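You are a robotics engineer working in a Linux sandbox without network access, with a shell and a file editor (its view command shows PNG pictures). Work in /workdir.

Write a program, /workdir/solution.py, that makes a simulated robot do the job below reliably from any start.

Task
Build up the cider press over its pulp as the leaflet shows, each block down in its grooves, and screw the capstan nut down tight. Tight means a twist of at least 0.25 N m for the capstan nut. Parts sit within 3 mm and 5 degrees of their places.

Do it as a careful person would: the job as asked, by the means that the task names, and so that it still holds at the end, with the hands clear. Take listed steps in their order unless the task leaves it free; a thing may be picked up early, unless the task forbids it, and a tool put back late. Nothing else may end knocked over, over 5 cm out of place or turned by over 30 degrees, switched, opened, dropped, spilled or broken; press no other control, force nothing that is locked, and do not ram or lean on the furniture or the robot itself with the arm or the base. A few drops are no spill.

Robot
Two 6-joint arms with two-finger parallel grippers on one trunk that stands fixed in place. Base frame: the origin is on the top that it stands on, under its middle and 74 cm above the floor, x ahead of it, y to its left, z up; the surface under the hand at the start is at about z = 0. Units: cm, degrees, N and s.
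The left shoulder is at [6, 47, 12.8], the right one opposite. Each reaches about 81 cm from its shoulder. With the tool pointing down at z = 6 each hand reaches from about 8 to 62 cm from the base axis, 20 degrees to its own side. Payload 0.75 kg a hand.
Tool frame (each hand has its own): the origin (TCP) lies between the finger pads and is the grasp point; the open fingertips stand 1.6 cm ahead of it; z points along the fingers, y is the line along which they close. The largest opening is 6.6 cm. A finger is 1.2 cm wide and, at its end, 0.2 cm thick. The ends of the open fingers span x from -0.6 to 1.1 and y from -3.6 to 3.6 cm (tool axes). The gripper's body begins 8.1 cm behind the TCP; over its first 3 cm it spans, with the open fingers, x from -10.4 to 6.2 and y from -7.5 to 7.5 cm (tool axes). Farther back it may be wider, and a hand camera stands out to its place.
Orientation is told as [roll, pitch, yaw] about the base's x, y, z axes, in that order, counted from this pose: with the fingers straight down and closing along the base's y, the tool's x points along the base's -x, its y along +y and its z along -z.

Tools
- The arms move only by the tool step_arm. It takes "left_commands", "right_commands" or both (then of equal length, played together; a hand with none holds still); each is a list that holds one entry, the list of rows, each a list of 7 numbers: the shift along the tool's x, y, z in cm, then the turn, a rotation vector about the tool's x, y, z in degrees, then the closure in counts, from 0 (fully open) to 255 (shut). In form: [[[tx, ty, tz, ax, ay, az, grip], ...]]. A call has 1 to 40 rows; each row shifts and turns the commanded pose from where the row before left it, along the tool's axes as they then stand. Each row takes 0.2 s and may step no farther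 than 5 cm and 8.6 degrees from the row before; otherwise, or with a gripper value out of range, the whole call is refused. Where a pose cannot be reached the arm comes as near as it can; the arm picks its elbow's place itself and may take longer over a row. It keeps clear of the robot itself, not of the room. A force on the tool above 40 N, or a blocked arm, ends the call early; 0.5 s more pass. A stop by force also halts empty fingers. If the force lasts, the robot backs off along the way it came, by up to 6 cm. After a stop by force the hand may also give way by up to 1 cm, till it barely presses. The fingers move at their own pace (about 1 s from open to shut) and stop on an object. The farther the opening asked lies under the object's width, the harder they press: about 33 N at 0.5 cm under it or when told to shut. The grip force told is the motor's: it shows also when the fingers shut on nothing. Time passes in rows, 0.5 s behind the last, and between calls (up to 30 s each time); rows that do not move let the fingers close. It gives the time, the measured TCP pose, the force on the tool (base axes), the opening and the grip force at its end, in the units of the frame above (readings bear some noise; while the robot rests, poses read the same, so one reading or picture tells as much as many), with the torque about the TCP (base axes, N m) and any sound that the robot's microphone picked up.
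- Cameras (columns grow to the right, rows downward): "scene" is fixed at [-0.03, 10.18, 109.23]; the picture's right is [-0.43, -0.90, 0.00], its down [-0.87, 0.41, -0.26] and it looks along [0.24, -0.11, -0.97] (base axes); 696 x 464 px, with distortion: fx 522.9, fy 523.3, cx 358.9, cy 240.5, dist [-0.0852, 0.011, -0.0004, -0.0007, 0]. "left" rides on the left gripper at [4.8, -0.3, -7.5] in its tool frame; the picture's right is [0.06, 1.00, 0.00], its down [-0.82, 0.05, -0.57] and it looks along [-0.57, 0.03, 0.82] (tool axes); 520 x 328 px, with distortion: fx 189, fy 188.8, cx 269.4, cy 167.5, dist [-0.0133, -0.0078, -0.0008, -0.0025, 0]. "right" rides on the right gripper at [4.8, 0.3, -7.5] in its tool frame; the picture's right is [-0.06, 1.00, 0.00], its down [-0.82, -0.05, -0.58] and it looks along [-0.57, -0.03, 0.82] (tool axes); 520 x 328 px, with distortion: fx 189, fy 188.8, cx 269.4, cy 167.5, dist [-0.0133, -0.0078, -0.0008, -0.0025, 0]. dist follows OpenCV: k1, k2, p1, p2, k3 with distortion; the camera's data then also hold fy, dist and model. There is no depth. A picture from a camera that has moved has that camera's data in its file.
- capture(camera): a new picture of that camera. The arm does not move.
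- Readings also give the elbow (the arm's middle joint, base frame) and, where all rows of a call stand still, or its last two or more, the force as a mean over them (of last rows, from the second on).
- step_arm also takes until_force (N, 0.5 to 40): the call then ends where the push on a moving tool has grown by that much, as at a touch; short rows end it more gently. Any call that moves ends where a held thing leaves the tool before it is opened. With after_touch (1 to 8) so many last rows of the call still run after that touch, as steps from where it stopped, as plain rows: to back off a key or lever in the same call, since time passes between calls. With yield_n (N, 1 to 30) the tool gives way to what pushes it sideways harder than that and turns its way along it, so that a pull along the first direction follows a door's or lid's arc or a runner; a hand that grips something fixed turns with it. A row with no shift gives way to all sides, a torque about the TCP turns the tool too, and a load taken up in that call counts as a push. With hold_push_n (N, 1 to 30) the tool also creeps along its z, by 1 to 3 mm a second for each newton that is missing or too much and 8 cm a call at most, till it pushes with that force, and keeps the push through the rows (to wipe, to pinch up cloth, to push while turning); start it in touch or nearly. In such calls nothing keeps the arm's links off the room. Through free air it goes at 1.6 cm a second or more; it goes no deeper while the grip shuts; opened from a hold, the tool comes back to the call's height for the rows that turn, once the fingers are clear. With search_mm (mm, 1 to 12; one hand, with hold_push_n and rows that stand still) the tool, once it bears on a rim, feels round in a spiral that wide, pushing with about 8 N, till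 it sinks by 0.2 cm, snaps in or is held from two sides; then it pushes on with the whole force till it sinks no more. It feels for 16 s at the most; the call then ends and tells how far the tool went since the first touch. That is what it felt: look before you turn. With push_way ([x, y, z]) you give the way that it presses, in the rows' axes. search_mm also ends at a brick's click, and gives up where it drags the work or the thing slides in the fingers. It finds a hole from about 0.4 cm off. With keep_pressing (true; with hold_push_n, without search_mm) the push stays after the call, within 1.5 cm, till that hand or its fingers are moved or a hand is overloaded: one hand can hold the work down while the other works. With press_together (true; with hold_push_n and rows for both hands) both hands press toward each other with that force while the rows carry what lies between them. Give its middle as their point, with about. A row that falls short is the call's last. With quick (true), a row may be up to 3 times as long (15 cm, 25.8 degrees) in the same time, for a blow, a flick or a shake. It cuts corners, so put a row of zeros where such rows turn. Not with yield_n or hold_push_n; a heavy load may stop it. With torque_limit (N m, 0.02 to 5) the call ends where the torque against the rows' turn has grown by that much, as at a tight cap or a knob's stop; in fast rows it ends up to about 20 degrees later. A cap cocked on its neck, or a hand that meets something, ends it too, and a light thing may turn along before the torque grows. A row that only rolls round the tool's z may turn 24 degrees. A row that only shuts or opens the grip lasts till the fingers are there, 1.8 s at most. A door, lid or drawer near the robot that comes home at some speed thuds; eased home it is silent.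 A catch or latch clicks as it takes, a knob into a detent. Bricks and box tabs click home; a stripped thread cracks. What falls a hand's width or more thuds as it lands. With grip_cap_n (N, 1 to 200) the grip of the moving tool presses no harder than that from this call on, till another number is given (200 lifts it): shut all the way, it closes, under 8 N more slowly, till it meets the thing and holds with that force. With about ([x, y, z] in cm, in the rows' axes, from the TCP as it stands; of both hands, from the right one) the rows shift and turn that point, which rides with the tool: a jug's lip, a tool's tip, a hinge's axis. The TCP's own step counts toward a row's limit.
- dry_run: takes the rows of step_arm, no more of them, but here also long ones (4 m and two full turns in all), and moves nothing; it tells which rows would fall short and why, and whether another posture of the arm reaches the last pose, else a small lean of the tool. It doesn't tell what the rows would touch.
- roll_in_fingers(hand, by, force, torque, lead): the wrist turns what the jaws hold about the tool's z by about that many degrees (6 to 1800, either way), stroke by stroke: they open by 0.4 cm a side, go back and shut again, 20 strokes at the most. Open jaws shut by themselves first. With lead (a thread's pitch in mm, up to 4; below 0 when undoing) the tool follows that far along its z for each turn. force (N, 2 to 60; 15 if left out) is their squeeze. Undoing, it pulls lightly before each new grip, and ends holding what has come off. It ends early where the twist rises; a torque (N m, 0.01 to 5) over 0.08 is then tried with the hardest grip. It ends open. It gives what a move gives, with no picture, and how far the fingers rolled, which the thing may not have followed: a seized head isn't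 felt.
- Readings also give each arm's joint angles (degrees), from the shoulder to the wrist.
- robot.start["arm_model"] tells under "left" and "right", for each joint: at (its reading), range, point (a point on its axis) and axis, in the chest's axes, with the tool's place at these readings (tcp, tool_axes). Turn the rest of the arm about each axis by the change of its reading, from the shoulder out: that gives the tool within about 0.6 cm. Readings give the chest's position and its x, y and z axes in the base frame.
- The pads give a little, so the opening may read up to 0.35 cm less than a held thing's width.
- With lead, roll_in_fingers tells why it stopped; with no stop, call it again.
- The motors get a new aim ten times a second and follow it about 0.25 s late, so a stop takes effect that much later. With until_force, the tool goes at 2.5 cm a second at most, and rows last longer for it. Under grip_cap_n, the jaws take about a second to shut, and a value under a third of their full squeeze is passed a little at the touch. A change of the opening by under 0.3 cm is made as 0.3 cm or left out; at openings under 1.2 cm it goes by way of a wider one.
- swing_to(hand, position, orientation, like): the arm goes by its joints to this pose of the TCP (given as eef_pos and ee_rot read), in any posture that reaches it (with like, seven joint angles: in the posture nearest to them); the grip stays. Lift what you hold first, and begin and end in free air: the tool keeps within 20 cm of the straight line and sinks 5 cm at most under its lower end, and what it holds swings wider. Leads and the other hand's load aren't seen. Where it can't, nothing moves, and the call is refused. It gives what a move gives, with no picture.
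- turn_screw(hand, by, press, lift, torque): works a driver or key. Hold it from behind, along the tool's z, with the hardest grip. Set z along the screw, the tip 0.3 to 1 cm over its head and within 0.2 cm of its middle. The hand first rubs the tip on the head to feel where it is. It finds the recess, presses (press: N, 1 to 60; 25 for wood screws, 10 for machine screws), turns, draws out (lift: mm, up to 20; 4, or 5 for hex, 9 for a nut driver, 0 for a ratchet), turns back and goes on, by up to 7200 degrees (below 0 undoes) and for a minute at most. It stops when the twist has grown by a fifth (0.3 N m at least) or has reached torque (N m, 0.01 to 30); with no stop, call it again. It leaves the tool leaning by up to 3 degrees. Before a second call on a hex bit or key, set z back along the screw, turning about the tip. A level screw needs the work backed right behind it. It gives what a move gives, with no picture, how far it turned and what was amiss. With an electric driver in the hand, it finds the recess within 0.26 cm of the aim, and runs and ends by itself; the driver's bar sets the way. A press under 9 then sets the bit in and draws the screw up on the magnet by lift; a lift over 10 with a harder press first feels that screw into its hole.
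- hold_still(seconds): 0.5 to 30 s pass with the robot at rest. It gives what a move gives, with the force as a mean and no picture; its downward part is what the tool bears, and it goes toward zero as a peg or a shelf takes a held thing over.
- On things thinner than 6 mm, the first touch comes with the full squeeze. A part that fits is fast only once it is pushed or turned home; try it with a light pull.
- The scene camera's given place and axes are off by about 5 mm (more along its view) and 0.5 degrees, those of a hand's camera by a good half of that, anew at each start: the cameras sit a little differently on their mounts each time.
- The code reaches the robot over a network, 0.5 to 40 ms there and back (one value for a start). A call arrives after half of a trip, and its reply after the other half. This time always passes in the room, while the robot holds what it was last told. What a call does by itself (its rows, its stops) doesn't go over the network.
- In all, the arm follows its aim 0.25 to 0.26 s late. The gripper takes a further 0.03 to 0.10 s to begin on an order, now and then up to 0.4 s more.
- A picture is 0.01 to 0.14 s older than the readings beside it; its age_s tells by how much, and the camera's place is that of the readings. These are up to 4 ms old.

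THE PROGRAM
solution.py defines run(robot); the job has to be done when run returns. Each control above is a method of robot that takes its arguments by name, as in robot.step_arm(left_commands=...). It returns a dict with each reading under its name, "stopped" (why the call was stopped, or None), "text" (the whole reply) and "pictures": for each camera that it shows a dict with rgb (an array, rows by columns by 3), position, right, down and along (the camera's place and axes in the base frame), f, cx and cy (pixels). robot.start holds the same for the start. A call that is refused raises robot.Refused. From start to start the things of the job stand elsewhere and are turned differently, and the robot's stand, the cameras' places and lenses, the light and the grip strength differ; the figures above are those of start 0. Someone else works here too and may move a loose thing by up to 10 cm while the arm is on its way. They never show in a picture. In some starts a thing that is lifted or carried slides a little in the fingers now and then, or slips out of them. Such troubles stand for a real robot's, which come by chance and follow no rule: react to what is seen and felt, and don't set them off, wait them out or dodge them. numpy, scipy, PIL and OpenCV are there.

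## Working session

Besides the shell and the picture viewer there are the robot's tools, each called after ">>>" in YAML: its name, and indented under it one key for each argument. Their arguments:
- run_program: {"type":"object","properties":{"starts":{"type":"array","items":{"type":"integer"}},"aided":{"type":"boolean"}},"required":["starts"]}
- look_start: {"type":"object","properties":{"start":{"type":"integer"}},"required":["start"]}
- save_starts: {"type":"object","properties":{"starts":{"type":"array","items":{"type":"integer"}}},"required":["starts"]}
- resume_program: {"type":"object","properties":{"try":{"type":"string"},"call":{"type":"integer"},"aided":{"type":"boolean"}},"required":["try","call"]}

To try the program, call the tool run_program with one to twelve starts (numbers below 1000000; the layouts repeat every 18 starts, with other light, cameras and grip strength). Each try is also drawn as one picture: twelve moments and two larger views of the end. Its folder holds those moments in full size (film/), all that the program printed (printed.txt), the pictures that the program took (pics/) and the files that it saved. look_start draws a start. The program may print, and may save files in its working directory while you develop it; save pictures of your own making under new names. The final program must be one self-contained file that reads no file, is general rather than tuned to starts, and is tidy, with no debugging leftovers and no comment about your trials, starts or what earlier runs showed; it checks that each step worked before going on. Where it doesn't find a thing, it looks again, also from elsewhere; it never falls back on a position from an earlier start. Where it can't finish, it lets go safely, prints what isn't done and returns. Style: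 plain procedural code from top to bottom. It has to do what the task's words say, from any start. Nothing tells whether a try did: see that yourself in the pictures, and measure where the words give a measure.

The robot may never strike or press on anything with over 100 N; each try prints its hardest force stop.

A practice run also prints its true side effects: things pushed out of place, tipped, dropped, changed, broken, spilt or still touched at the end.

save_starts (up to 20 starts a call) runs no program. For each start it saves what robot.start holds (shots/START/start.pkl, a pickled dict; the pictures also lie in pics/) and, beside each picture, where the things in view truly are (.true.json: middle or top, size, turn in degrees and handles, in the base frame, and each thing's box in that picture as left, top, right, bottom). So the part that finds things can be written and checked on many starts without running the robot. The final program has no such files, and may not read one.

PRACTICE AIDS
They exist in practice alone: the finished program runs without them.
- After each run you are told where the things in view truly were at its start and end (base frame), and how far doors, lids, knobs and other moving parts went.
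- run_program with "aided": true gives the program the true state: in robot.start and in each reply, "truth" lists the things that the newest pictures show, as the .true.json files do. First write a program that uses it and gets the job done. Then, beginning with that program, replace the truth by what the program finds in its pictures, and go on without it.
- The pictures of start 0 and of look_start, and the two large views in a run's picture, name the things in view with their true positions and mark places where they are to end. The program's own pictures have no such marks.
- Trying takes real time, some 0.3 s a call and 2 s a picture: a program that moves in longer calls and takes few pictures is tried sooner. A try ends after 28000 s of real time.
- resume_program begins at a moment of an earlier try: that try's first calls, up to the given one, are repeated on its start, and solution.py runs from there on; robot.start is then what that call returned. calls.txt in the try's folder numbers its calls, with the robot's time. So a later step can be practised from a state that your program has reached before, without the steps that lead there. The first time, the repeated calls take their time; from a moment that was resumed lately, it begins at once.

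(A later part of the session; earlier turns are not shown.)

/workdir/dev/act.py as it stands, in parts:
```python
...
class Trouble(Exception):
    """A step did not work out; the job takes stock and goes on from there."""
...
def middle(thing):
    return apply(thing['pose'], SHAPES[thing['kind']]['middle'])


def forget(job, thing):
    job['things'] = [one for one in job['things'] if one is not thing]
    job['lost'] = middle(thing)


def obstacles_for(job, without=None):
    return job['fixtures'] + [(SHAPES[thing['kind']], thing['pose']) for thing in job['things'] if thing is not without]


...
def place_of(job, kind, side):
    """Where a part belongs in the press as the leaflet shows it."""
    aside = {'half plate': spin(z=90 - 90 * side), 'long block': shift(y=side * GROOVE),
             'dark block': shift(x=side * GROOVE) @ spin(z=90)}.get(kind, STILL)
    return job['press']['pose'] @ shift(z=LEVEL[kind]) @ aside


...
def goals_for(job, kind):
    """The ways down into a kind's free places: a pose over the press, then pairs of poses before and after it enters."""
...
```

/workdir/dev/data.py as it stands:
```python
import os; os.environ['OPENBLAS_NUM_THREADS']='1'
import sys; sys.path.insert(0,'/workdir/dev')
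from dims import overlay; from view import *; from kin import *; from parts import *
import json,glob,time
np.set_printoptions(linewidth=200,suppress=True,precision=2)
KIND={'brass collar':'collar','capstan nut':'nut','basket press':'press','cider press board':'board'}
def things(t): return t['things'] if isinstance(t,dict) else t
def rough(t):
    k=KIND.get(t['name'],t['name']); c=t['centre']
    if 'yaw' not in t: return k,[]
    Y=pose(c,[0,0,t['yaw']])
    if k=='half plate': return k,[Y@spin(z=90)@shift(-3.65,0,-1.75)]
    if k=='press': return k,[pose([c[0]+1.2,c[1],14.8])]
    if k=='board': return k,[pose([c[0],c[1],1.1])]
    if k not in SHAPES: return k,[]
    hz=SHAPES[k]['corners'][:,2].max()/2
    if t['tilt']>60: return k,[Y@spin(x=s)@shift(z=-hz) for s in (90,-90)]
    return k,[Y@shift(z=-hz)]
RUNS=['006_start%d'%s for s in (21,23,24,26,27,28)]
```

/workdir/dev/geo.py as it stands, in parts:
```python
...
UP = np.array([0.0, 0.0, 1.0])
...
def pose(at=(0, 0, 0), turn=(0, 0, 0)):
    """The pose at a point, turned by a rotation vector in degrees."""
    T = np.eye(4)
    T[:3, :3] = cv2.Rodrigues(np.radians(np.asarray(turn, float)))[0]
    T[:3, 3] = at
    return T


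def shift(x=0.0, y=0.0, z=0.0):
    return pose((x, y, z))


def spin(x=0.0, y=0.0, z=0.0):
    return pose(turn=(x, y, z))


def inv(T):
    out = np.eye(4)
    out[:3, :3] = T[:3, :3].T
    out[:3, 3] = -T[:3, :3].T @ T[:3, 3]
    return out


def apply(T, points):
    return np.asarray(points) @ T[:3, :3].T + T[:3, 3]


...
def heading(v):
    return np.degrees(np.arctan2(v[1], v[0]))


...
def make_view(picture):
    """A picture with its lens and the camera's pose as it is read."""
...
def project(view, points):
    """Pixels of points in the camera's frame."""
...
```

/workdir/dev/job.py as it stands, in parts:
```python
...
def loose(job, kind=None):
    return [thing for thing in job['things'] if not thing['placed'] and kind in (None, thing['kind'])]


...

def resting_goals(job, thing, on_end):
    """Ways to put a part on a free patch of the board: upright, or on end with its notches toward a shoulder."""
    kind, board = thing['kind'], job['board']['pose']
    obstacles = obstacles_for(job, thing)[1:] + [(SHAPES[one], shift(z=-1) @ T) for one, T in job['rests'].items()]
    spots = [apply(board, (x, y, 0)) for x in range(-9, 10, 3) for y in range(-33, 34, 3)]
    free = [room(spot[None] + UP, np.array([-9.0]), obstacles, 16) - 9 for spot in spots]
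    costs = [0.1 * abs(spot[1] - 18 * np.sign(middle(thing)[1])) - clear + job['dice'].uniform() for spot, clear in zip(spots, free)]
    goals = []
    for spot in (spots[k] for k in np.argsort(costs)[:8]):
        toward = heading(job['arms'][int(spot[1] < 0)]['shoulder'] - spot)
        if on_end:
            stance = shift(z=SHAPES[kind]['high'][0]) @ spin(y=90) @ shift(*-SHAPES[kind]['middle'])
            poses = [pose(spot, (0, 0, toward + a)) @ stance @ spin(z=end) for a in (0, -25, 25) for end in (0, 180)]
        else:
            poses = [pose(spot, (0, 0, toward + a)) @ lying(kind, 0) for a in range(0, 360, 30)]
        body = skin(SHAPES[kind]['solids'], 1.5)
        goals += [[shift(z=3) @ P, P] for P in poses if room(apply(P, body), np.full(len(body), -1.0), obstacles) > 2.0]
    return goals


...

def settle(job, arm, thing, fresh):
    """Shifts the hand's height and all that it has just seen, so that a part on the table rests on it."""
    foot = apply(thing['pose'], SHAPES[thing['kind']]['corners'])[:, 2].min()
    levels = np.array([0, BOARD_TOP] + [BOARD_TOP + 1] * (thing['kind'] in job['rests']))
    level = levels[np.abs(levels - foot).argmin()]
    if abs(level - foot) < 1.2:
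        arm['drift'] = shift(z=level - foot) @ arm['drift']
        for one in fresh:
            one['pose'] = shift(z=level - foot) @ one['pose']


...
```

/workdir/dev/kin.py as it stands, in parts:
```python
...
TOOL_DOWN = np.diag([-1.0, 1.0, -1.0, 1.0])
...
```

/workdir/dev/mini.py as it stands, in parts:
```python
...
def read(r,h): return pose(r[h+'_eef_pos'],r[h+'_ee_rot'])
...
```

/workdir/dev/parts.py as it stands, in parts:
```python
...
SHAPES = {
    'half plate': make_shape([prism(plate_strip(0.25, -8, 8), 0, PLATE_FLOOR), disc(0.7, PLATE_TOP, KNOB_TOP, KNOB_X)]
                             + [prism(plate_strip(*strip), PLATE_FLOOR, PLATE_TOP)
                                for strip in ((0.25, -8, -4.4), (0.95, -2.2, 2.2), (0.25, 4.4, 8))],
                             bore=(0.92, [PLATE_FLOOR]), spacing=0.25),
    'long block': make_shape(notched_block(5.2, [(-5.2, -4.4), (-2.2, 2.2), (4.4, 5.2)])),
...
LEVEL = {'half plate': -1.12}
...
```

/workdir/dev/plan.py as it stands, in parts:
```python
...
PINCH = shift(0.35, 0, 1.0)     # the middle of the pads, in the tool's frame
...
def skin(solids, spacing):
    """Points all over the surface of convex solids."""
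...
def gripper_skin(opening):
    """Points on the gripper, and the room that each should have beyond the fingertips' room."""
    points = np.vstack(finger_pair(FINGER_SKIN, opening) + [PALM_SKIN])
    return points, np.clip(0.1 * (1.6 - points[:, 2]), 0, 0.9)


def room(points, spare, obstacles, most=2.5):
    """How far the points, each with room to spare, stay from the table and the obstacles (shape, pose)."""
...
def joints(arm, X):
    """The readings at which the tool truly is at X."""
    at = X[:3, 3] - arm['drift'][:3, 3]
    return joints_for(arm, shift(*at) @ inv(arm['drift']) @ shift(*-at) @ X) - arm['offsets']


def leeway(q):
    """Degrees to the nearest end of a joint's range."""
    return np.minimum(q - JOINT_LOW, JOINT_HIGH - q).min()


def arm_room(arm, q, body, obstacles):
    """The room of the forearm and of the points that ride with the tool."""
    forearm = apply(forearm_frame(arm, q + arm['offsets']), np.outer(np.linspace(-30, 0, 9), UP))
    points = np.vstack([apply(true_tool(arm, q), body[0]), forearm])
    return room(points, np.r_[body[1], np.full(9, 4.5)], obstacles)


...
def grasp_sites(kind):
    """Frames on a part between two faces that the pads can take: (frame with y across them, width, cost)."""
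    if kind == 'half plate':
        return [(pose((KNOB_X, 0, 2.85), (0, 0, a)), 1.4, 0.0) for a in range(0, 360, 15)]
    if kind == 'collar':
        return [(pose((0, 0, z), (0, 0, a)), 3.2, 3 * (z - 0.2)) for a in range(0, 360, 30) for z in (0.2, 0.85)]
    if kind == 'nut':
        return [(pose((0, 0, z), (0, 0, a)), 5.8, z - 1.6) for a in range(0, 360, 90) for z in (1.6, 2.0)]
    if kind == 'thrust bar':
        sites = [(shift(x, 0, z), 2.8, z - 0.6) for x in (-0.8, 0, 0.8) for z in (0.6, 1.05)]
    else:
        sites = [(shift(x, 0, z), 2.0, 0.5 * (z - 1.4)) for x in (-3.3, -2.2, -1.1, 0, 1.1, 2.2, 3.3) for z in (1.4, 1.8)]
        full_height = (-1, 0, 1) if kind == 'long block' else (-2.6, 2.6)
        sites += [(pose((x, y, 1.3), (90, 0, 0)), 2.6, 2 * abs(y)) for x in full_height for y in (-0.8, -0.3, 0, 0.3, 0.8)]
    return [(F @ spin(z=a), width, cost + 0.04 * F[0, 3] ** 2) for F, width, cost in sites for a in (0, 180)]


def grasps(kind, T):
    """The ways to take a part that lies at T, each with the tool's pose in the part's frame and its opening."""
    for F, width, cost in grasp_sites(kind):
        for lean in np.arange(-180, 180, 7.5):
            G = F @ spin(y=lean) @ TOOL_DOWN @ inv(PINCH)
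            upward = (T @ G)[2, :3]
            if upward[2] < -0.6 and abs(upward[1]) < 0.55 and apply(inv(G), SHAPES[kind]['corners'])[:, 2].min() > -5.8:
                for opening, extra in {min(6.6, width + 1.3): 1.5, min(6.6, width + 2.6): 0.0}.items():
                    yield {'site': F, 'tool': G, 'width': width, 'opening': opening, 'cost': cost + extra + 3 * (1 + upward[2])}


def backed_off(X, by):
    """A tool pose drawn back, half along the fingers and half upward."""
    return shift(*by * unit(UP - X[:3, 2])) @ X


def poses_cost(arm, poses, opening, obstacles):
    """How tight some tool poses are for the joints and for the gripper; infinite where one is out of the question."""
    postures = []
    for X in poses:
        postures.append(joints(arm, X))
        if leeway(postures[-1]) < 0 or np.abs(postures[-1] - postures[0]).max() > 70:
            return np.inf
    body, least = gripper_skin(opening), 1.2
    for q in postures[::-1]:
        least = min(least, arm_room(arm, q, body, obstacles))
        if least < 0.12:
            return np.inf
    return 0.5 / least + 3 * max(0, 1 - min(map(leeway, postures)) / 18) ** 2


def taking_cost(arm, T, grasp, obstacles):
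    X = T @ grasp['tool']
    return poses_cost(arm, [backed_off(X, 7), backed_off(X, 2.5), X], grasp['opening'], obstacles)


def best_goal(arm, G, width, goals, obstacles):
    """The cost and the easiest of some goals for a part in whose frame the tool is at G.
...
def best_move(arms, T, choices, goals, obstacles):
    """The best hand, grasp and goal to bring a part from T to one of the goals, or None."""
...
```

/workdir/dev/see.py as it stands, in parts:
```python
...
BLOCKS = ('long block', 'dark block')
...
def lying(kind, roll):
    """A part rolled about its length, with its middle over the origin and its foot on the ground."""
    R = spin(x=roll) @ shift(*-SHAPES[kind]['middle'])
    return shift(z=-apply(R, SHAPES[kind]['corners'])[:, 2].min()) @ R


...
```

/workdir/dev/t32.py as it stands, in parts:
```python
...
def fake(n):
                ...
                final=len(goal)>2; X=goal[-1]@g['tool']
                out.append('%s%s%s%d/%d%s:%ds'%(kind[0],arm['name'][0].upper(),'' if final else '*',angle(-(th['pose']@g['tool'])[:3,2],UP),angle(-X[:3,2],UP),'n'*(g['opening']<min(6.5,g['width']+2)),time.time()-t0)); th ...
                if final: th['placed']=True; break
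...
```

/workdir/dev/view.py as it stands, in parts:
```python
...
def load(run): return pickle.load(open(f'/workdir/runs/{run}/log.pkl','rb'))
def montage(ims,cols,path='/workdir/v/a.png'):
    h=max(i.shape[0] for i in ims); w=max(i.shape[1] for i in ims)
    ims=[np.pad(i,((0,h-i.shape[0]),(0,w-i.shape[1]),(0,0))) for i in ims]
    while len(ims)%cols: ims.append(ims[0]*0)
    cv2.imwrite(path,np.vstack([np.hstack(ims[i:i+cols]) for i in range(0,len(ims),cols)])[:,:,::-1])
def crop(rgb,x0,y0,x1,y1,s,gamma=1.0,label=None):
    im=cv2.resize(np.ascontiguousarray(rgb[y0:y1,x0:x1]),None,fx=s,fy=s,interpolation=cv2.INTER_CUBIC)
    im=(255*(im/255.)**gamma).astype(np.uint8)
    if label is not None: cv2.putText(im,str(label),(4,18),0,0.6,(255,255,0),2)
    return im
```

View /workdir/v/a.png

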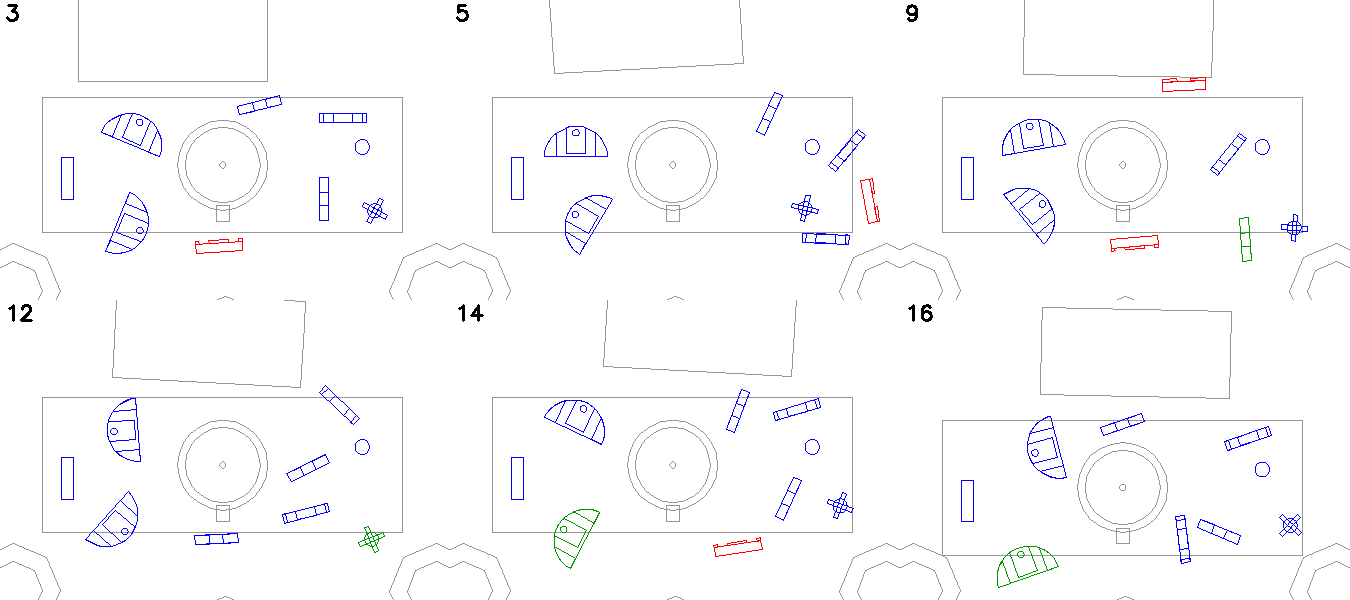

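```bash
cd /workdir/dev; export OPENBLAS_NUM_THREADS=1; cat > t34.py <<'E'
from t32 import *
job=fake(0); kind=sys.argv[1]+' block'
for k in LEVEL:
    if k==kind: break
    for side,t in zip((1,-1),loose(job,k)): t['pose']=place_of(job,k,side); t['placed']=True
job['things']=[t for t in job['things'] if t['placed']]
R=job['arms'][1]; goals=goals_for(job,kind); obs=obstacles_for(job)
stance=shift(z=SHAPES[kind]['high'][0])@spin(y=90)@shift(*-SHAPES[kind]['middle'])
for x,y in ((26,-18),(34,-22),(42,-18),(28,-30),(40,-30)):
    spot=np.array([x,y,1.1]); toward=heading(R['shoulder']-spot); out=[]
    for a in range(-120,121,30):
        T=pose(spot,(0,0,toward+a))@stance
        G=[g for g in grasps(kind,T) if g['opening']>4.5 and g['width']==2 and (g['tool'][2,2]<-.55)]
        c=[taking_cost(R,T,g,obs) for g in G]; ok=[g for g,k in zip(G,c) if k<np.inf]
        d=sum(best_goal(R,g['tool'],2,goals,obs)[0]<np.inf for g in ok[::3])
        out.append('%d:%d/%d/%d'%(a,len(G),len(ok),d))
    print(x,y,*out)
E
python3 t34.py long & python3 t34.py dark > /tmp/b.txt; wait; cat /tmp/b.txt
```

```text
26 -18 -120:78/3/0 -90:78/71/2 -60:78/71/2 -30:78/71/2 0:78/4/0 30:78/67/2 60:78/67/2 90:78/67/2 120:78/67/2
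34 -22 -120:78/9/0 -90:78/48/1 -60:78/67/2 -30:78/67/2 0:78/4/0 30:78/67/2 60:78/67/2 90:78/67/2 120:78/67/2
42 -18 -120:78/0/0 -90:78/0/0 -60:78/3/0 -30:78/67/2 0:78/8/0 30:78/67/2 60:78/67/2 90:78/68/2 120:78/35/0
28 -30 -120:78/67/2 -90:78/67/2 -60:78/71/2 -30:78/71/2 0:78/6/0 30:78/71/2 60:78/71/2 90:78/71/2 120:78/67/2
40 -30 -120:78/58/0 -90:78/58/0 -60:78/67/2 -30:78/67/2 0:78/4/0 30:78/71/2 60:78/71/2 90:78/71/2 120:78/71/2
26 -18 -120:80/2/0 -90:80/70/8 -60:80/70/8 -30:80/70/8 0:80/4/1 30:80/66/8 60:80/66/8 90:80/66/8 120:80/66/8
34 -22 -120:80/7/1 -90:80/43/6 -60:80/66/8 -30:80/66/8 0:80/4/1 30:80/66/8 60:80/66/8 90:80/66/8 120:80/66/8
42 -18 -120:80/0/0 -90:80/0/0 -60:80/2/0 -30:80/66/8 0:80/6/1 30:80/66/8 60:80/66/8 90:80/67/8 120:80/35/3
28 -30 -120:80/66/8 -90:80/66/8 -60:80/70/8 -30:80/70/8 0:80/6/1 30:80/70/8 60:80/70/8 90:80/70/8 120:80/66/8
40 -30 -120:80/57/7 -90:80/57/7 -60:80/66/8 -30:80/66/8 0:80/4/1 30:80/70/8 60:80/70/8 90:80/70/8 120:80/70/8
```

```bash
cd /workdir/dev; export OPENBLAS_NUM_THREADS=1; python3 - <<'E'
s=open('plan.py').read()
a=s.index("        sites = [(shift(x, 0, z), 2.0, 0.5"); b=s.index("    return [(F @ spin(z=a), width, cost + 0.04")
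s=s[:a]+'''        sites = [(shift(x, 0, z), 2.0, 0.5 * (z - 1.4)) for x in (-3.3, -2.2, -1.1, 0, 1.1, 2.2, 3.3) for z in (1.4, 1.8)]
        for x in (-1.3, 0, 1.3) if kind == 'long block' else (-3.6, -2.4, 2.4, 3.6):
            sites.append((shift(x, 0, 2.25), 2.0, 1.0))
            sites += [(pose((x, y, 1.3), (90, 0, 0)), 2.6, 2 * abs(y)) for y in (-0.8, -0.3, 0, 0.3, 0.8)]
'''+s[b:]
s=s.replace("def poses_cost(arm, poses, opening, obstacles):","def poses_cost(arm, poses, opening, obstacles, graze=0.0):")
s=s.replace("least = min(least, arm_room(arm, q, body, obstacles))\n        if least < 0.12:","least = min(least, arm_room(arm, q, body, obstacles) + graze)\n        if least < 0.12:")
s=s.replace("grasp['opening'], obstacles)\n\n\ndef best_goal","grasp['opening'], obstacles, grasp['graze'])\n\n\ndef best_goal")
s=s.replace("""def grasps(kind, T):
    \"\"\"The ways to take a part that lies at T, each with the tool's pose in the part's frame and its opening.\"\"\"
""","""def grasps(kind, T, graze):
    \"\"\"The ways to take a part that lies at T, where the fingers may graze its neighbours by so much.\"\"\"
""")
s=s.replace("yield {'site': F, 'tool': G, 'width': width, 'opening': opening, 'cost': cost + extra + 3 * (1 + upward[2])}","yield {'site': F, 'tool': G, 'width': width, 'opening': opening, 'graze': graze,\n                           'cost': cost + extra + 3 * (1 + upward[2])}")
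open('plan.py','w').write(s)
s=open('job.py').read()
a=s.index("def resting_goals"); b=s.index("def settle")
s=s[:a]+'''def resting_goals(job, thing, stance):
    """Ways to put a part on a free patch of the board in a stance; on end, only where it can be turned upright from."""
    kind, board, on_end = thing['kind'], job['board']['pose'], abs(stance[2, 0]) > 0.5
    obstacles = obstacles_for(job, thing)[1:] + [(SHAPES[one], shift(z=-1) @ T) for one, T in job['rests'].items()]
    spots = [apply(board, (x, y, 0)) for x in range(-9, 10, 3) for y in range(-33, 34, 3)]
    costs = [0.1 * abs(spot[1] - 20 * np.sign(middle(thing)[1])) + job['dice'].uniform()
             - room(spot[None] + UP, np.array([-9.0]), obstacles, 10) for spot in spots]
    body, goals = skin(SHAPES[kind]['solids'], 1.5), []
    again = [{'tool': pose((0, 0, 1.4), (0, 0, a)) @ spin(y=lean) @ TOOL_DOWN @ inv(PINCH), 'opening': 4.6, 'graze': -0.1}
             for a in (0, 180) for lean in (-42, 42)]
    for spot in (spots[k] for k in np.argsort(costs)[:6]):
        arm = job['arms'][int(spot[1] < 0)]
        for P in (pose(spot, (0, 0, a)) @ stance @ spin(z=end) for a in range(0, 360, 30) for end in (0, 180)[:1 + on_end]):
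            if room(apply(P, body), np.full(len(body), -1.0), obstacles) > 2.0 and not (
                    on_end and min(taking_cost(arm, P, grasp, obstacles_for(job, thing)) for grasp in again) > 2):
                goals.append([shift(z=3) @ P, P])
    return goals


def ways_on(job, thing):
    """The lists of goals for a part, the best first: its place in the press, or a rest from which to take it anew."""
    kind = thing['kind']
    yield goals_for(job, kind)
    yield resting_goals(job, thing, lying(kind, 0))
    if kind in BLOCKS:
        yield resting_goals(job, thing, shift(z=SHAPES[kind]['high'][0]) @ spin(y=90) @ shift(*-SHAPES[kind]['middle']))
        yield resting_goals(job, thing, lying(kind, 90)) + resting_goals(job, thing, lying(kind, 180))


def choose_move(job, thing):
    """The hand, grasp and goal for a part; the more went wrong with its kind, the more the grasp is left to chance."""
    for graze in (0.0, 0.5):
        choices = [dict(grasp, cost=grasp['cost'] + job['dice'].uniform(0, min(job['troubles'], 3)))
                   for grasp in grasps(thing['kind'], thing['pose'], graze)]
        for goals in ways_on(job, thing):
            move = best_move(job['arms'], thing['pose'], choices, goals, obstacles_for(job, thing))
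            if move:
                return move
    forget(job, thing)
    raise Trouble(f"no hand can take the {thing['kind']} as it lies")


'''+s[b:]
s=s.replace("abs(stance[2, 0]) > 0.5","bool(abs(stance[2, 0]) > 0.5)")
open('job.py','w').write(s)
E
sed -i "s/'n'\*(g\['opening'\]<min(6.5,g\['width'\]+2))/'n'*(g['opening']<min(6.5,g['width']+2))+'G'*(g['graze']>0)/" t32.py
(python3 t32.py 3 5 14 4 6 7 8 > /tmp/a.txt 2>&1 & python3 t32.py 9 12 16 10 11 15 17 > /tmp/b.txt 2>&1; wait); cat /tmp/a.txt /tmp/b.txt
```

```text
3 9 hL7/7:1s hL37/37:4s lL*0/0n:21s lL*37/52:3s lL45/45:3s lR45/45:10s dR7/7:6s dR15/15:2s tL30/30:2s cR30/30:7s nR22/22:1s
5 9 hL7/7:0s hL30/30:3s lR*0/0:12s lR22/22:7s lR45/45:11s dR*0/0:8s dR*37/52:3s dR37/52:1s dR15/15:5s tL30/30:3s cR30/30:7s nR22/22:0s
14 9 hL7/7:0s hL30/30:2s lR*37/52:4s lR45/45:2s lR22/22:5s dR7/7:6s dR15/15:6s tL30/30:2s cR30/30:6s nR22/22:0s
4 9 hL7/7:0s hL30/30:2s lR22/22:5s lR37/37:9s dR7/7:6s dR15/15:3s tL30/30:3s cR30/30:6s nR22/22:0s
6 9 hL7/7:0s hL30/30:3s lR22/22:5s lR30/30:5s dR7/7:7s dR15/15:5s tL30/30:3s cR30/30:8s nR22/22:1s
7 9 hL7/7:0s hL30/30:3s lR15/15:11s lR30/30:10s dR7/7:8s dR15/15:4s tL30/30:3s cR30/30:9s nR22/22:1s
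8 9 hL7/7:0s hL*0/0:10s hL30/30:3s lR22/22:10s lR45/45:12s dR7/7:4s dR15/15:2s tL30/30:2s cR30/30:6s nR22/22:1s
9 9 hL15/15:1s hL30/30:3s lR*37/52n:5s lR52/37:4s lR37/37:11s dR7/7:7s NONE(dark block [ 52. -13.   1.] t90) tL30/30:3s cR30/30:8s nR22/22:1s
12 9 hL7/7:0s hL37/37:3s lR22/22:6s lR30/30:7s dL15/15:5s dR7/7:4s tL30/30:2s cR30/30:6s nR22/22:2s
16 9 hL0/0:0s hL30/30:2s lR22/22:5s lR30/30:6s dR15/15:2s dR15/15:3s tL30/30:2s cR22/22:9s nR22/22:1s
10 9 hL15/15:2s hL*0/0:9s hL37/37:4s lR22/22:8s lR22/22:7s dR7/7:9s dR30/30:5s tL52/52:5s cR15/15:10s nR15/15:1s
11 9 hL7/7:0s hL*0/0:7s hL52/52:6s lR22/22:8s lR37/37:10s dR7/7:6s dR15/15:4s tL30/30:2s cR30/30:6s nR22/22:0s
15 9 hL7/7:0s hL30/30:3s lR22/22:6s lR45/45:8s dR7/7:6s dR15/15:2s tL30/30:2s cR30/30:6s nR22/22:0s
17 9 hL7/7:0s hL30/30:1s lR30/30:6s lR45/45:8s dR7/7:5s dR15/15:3s tL30/30:2s cR30/30:6s nR22/22:0s
```

```bash
cd /workdir/dev; export OPENBLAS_NUM_THREADS=1; cat > t34.py <<'E'
from t32 import *
job=fake(9); th=[t for t in job['things'] if t['kind']=='dark block' and t['tilt']>60][0]; R=job['arms'][1]; obs=obstacles_for(job,th)
res=[]
for g in grasps('dark block',th['pose'],0):
    if g['opening']>4: continue
    X=th['pose']@g['tool']; q=joints(R,X); b=gripper_skin(g['opening'])
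    res.append((min(arm_room(R,joints(R,Y),b,obs) for Y in (X,backed_off(X,2.5),backed_off(X,7))),[round(arm_room(R,q,b,[o]),1) for o in obs[:3]],leeway(q),q.round(),X[:3,2].round(2),g['site'][:3,3]))
for r in sorted([r for r in res if r[2]>-10],key=lambda r:-r[0])[:8]: print(*r)
E
python3 t34.py | sed 's/np.float64//g'; cat > t35.py <<'E'
from data import *
L=load('006_start27'); l=[l for l in L if l['tag']=='dark block' and l['thing']['tilt']>60][0]; s=[l for l in L if l['hand']=='scene'][-1]
v=make_view(s['pic']); p=project(v,apply(inv(v['read']),np.array([[52,-13,1.]])))[0].astype(int)
montage([crop(l['pic']['rgb'],120,0,400,260,2.4,0.7),crop(s['pic']['rgb'],p[0]-50,p[1]-50,p[0]+50,p[1]+50,6.2,.7)],2)
E
python3 t35.py
```

```text
-0.9168075985534703 [(0.3), (0.3), (-0.9)] 25.964251017225244 [20. 50. 68. 43. 58. 85.] [-0.03  0.61 -0.79] [-3.6  0.8  1.3]
-0.9458161369650298 [(0.6), (1.0), (-0.9)] 25.393449409742786 [  19.   51.   70.   53.   58. -103.] [-0.04  0.71 -0.71] [-3.6  0.8  1.3]
-0.99149820531181 [(0.3), (1.0), (-1.0)] 24.014280602371358 [  16.   52.   72.   63.   60. -112.] [-0.04  0.79 -0.61] [-3.6  0.8  1.3]
-1.0174448058815613 [(-0.2), (-0.2), (-1.0)] 25.482265098709583 [20. 51. 68. 44. 57. 84.] [-0.03  0.61 -0.79] [-3.6  0.3  1.3]
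-1.0918869462660845 [(-0.5), (-0.5), (-1.1)] 25.188508498641212 [20. 51. 68. 44. 57. 84.] [-0.03  0.61 -0.79] [-3.6  0.   1.3]
-1.1244642534388938 [(0.1), (0.5), (-1.1)] 24.88059142226374 [  19.   51.   70.   53.   58. -104.] [-0.04  0.71 -0.71] [-3.6  0.3  1.3]
-1.145512310938686 [(-0.2), (0.2), (-1.1)] 23.1228226720645 [  16.   53.   72.   63.   60. -113.] [-0.04  0.79 -0.61] [-3.6  0.   1.3]
-1.224440705311801 [(0.0), (0.5), (-1.2)] 23.459665454225444 [  16.   53.   72.   63.   60. -113.] [-0.04  0.79 -0.61] [-3.6  0.3  1.3]
```

View /workdir/v/a.png

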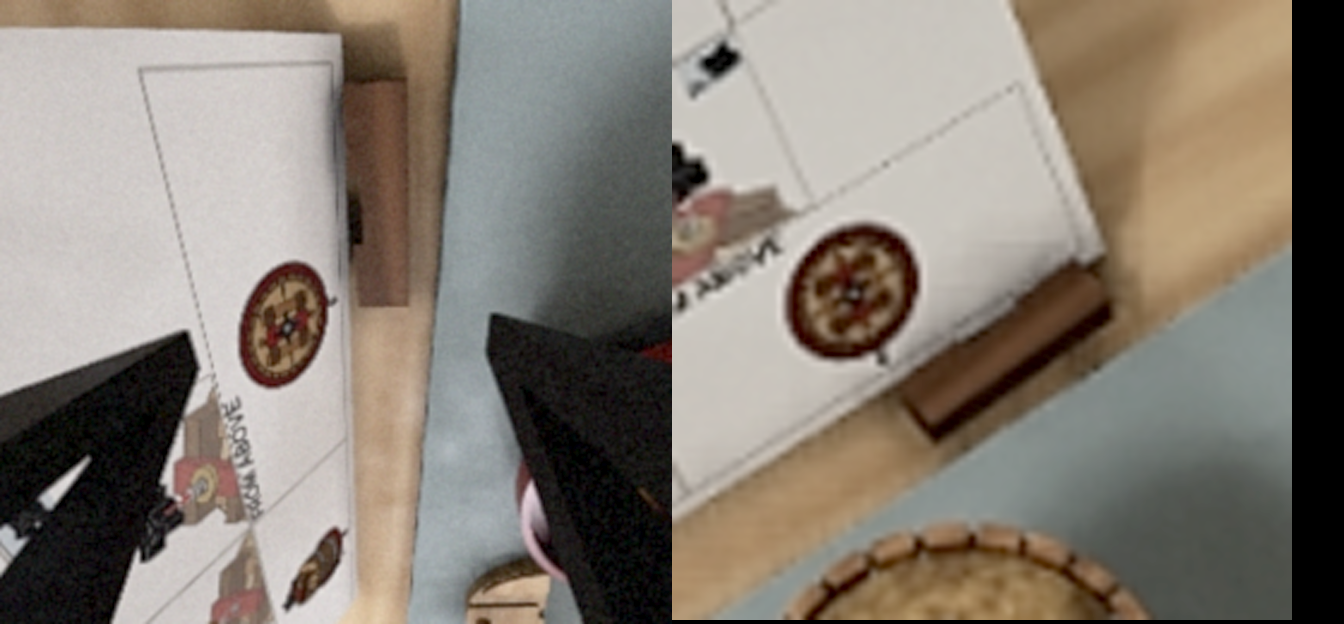

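```bash
cd /workdir/dev; ls -la; wc -l geo.py kin.py parts.py see.py plan.py act.py job.py harness.py build.py mkstate.py
```

```text
total 460
drwxr-xr-x 3 agent agent  4096 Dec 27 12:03 .
drwxr-xr-x 8 agent agent  4096 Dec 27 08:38 ..
-rw-r--r-- 1 agent agent 27878 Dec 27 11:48 act.py
-rw-r--r-- 1 agent agent   262 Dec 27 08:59 build.py
-rw-r--r-- 1 agent agent   970 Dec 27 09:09 data.py
-rw-r--r-- 1 agent agent  2328 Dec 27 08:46 dims.py
-rw-r--r-- 1 agent agent 99161 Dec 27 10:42 drifts.pkl
-rw-r--r-- 1 agent agent 12037 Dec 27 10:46 drifts_015_start13.pkl
-rw-r--r-- 1 agent agent  5235 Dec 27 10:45 drifts_015_start4.pkl
-rw-r--r-- 1 agent agent 14640 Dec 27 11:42 geo.py
-rw-r--r-- 1 agent agent  3004 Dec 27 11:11 harness.py
-rw-r--r-- 1 agent agent 15123 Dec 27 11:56 job.py
-rw-r--r-- 1 agent agent  2417 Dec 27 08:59 kin.py
-rw-r--r-- 1 agent agent 20179 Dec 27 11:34 labels.pkl
-rw-r--r-- 1 agent agent  1390 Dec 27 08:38 mini.py
-rw-r--r-- 1 agent agent   371 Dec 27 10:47 mkstate.py
-rw-r--r-- 1 agent agent  1881 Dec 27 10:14 mounts.pkl
drwxr-xr-x 2 agent agent  4096 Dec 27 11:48 old
-rw-r--r-- 1 agent agent  3428 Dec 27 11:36 parts.py
-rw-r--r-- 1 agent agent  9056 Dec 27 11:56 plan.py
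-rw-r--r-- 1 agent agent  6278 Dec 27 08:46 poses0.pkl
-rw-r--r-- 1 agent agent  2104 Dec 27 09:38 refit.py
-rw-r--r-- 1 agent agent  1898 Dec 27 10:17 rl.py
-rw-r--r-- 1 agent agent 10325 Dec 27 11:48 see.py
-rw-r--r-- 1 agent agent  4930 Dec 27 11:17 state.py
-rw-r--r-- 1 agent agent  1747 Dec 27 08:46 t1.py
-rw-r--r-- 1 agent agent   880 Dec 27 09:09 t10.py
-rw-r--r-- 1 agent agent   532 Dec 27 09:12 t11.py
-rw-r--r-- 1 agent agent   509 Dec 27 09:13 t12.py
-rw-r--r-- 1 agent agent  2140 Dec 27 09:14 t13.py
-rw-r--r-- 1 agent agent   474 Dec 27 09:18 t14.py
-rw-r--r-- 1 agent agent   156 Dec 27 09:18 t15.py
-rw-r--r-- 1 agent agent   316 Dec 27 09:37 t16.py
-rw-r--r-- 1 agent agent   562 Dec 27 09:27 t17.py
-rw-r--r-- 1 agent agent   447 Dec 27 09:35 t18.py
-rw-r--r-- 1 agent agent   489 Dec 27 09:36 t19.py
-rw-r--r-- 1 agent agent  1328 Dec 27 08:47 t2.py
-rw-r--r-- 1 agent agent   200 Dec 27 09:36 t20.py
-rw-r--r-- 1 agent agent  2122 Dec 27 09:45 t21.py
-rw-r--r-- 1 agent agent  2942 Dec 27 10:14 t22.py
-rw-r--r-- 1 agent agent   288 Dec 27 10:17 t23.py
-rw-r--r-- 1 agent agent   959 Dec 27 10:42 t24.py
-rw-r--r-- 1 agent agent  1112 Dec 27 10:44 t25.py
-rw-r--r-- 1 agent agent  2184 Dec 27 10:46 t26.py
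-rw-r--r-- 1 agent agent   466 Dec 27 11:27 t27.py
-rw-r--r-- 1 agent agent   506 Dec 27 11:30 t28.py
-rw-r--r-- 1 agent agent   793 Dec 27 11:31 t29.py
-rw-r--r-- 1 agent agent  1437 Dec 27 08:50 t3.py
-rw-r--r-- 1 agent agent  1093 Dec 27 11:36 t30.py
-rw-r--r-- 1 agent agent   973 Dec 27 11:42 t31.py
-rw-r--r-- 1 agent agent  1901 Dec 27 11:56 t32.py
-rw-r--r-- 1 agent agent   722 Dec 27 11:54 t33.py
-rw-r--r-- 1 agent agent   589 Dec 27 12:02 t34.py
-rw-r--r-- 1 agent agent   373 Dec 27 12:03 t35.py
-rw-r--r-- 1 agent agent  1986 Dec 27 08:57 t4.py
-rw-r--r-- 1 agent agent   447 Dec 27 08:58 t5.py
-rw-r--r-- 1 agent agent  1222 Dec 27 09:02 t6.py
-rw-r--r-- 1 agent agent  1357 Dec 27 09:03 t7.py
-rw-r--r-- 1 agent agent   588 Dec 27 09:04 t8.py
-rw-r--r-- 1 agent agent  2327 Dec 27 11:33 t9.py
-rw-r--r-- 1 agent agent   742 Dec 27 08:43 view.py
-rw-r--r-- 1 agent agent  1006 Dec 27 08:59 x1.py
-rw-r--r-- 1 agent agent  2092 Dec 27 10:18 x2.py
-rw-r--r-- 1 agent agent  1298 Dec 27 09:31 x3.py
-rw-r--r-- 1 agent agent   612 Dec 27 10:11 x4.py
-rw-r--r-- 1 agent agent  1374 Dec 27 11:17 x5.py
  328 geo.py
   57 kin.py
   54 parts.py
  173 see.py
  197 plan.py
  560 act.py
  302 job.py
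   45 harness.py
    7 build.py
    5 mkstate.py
 1728 total
```

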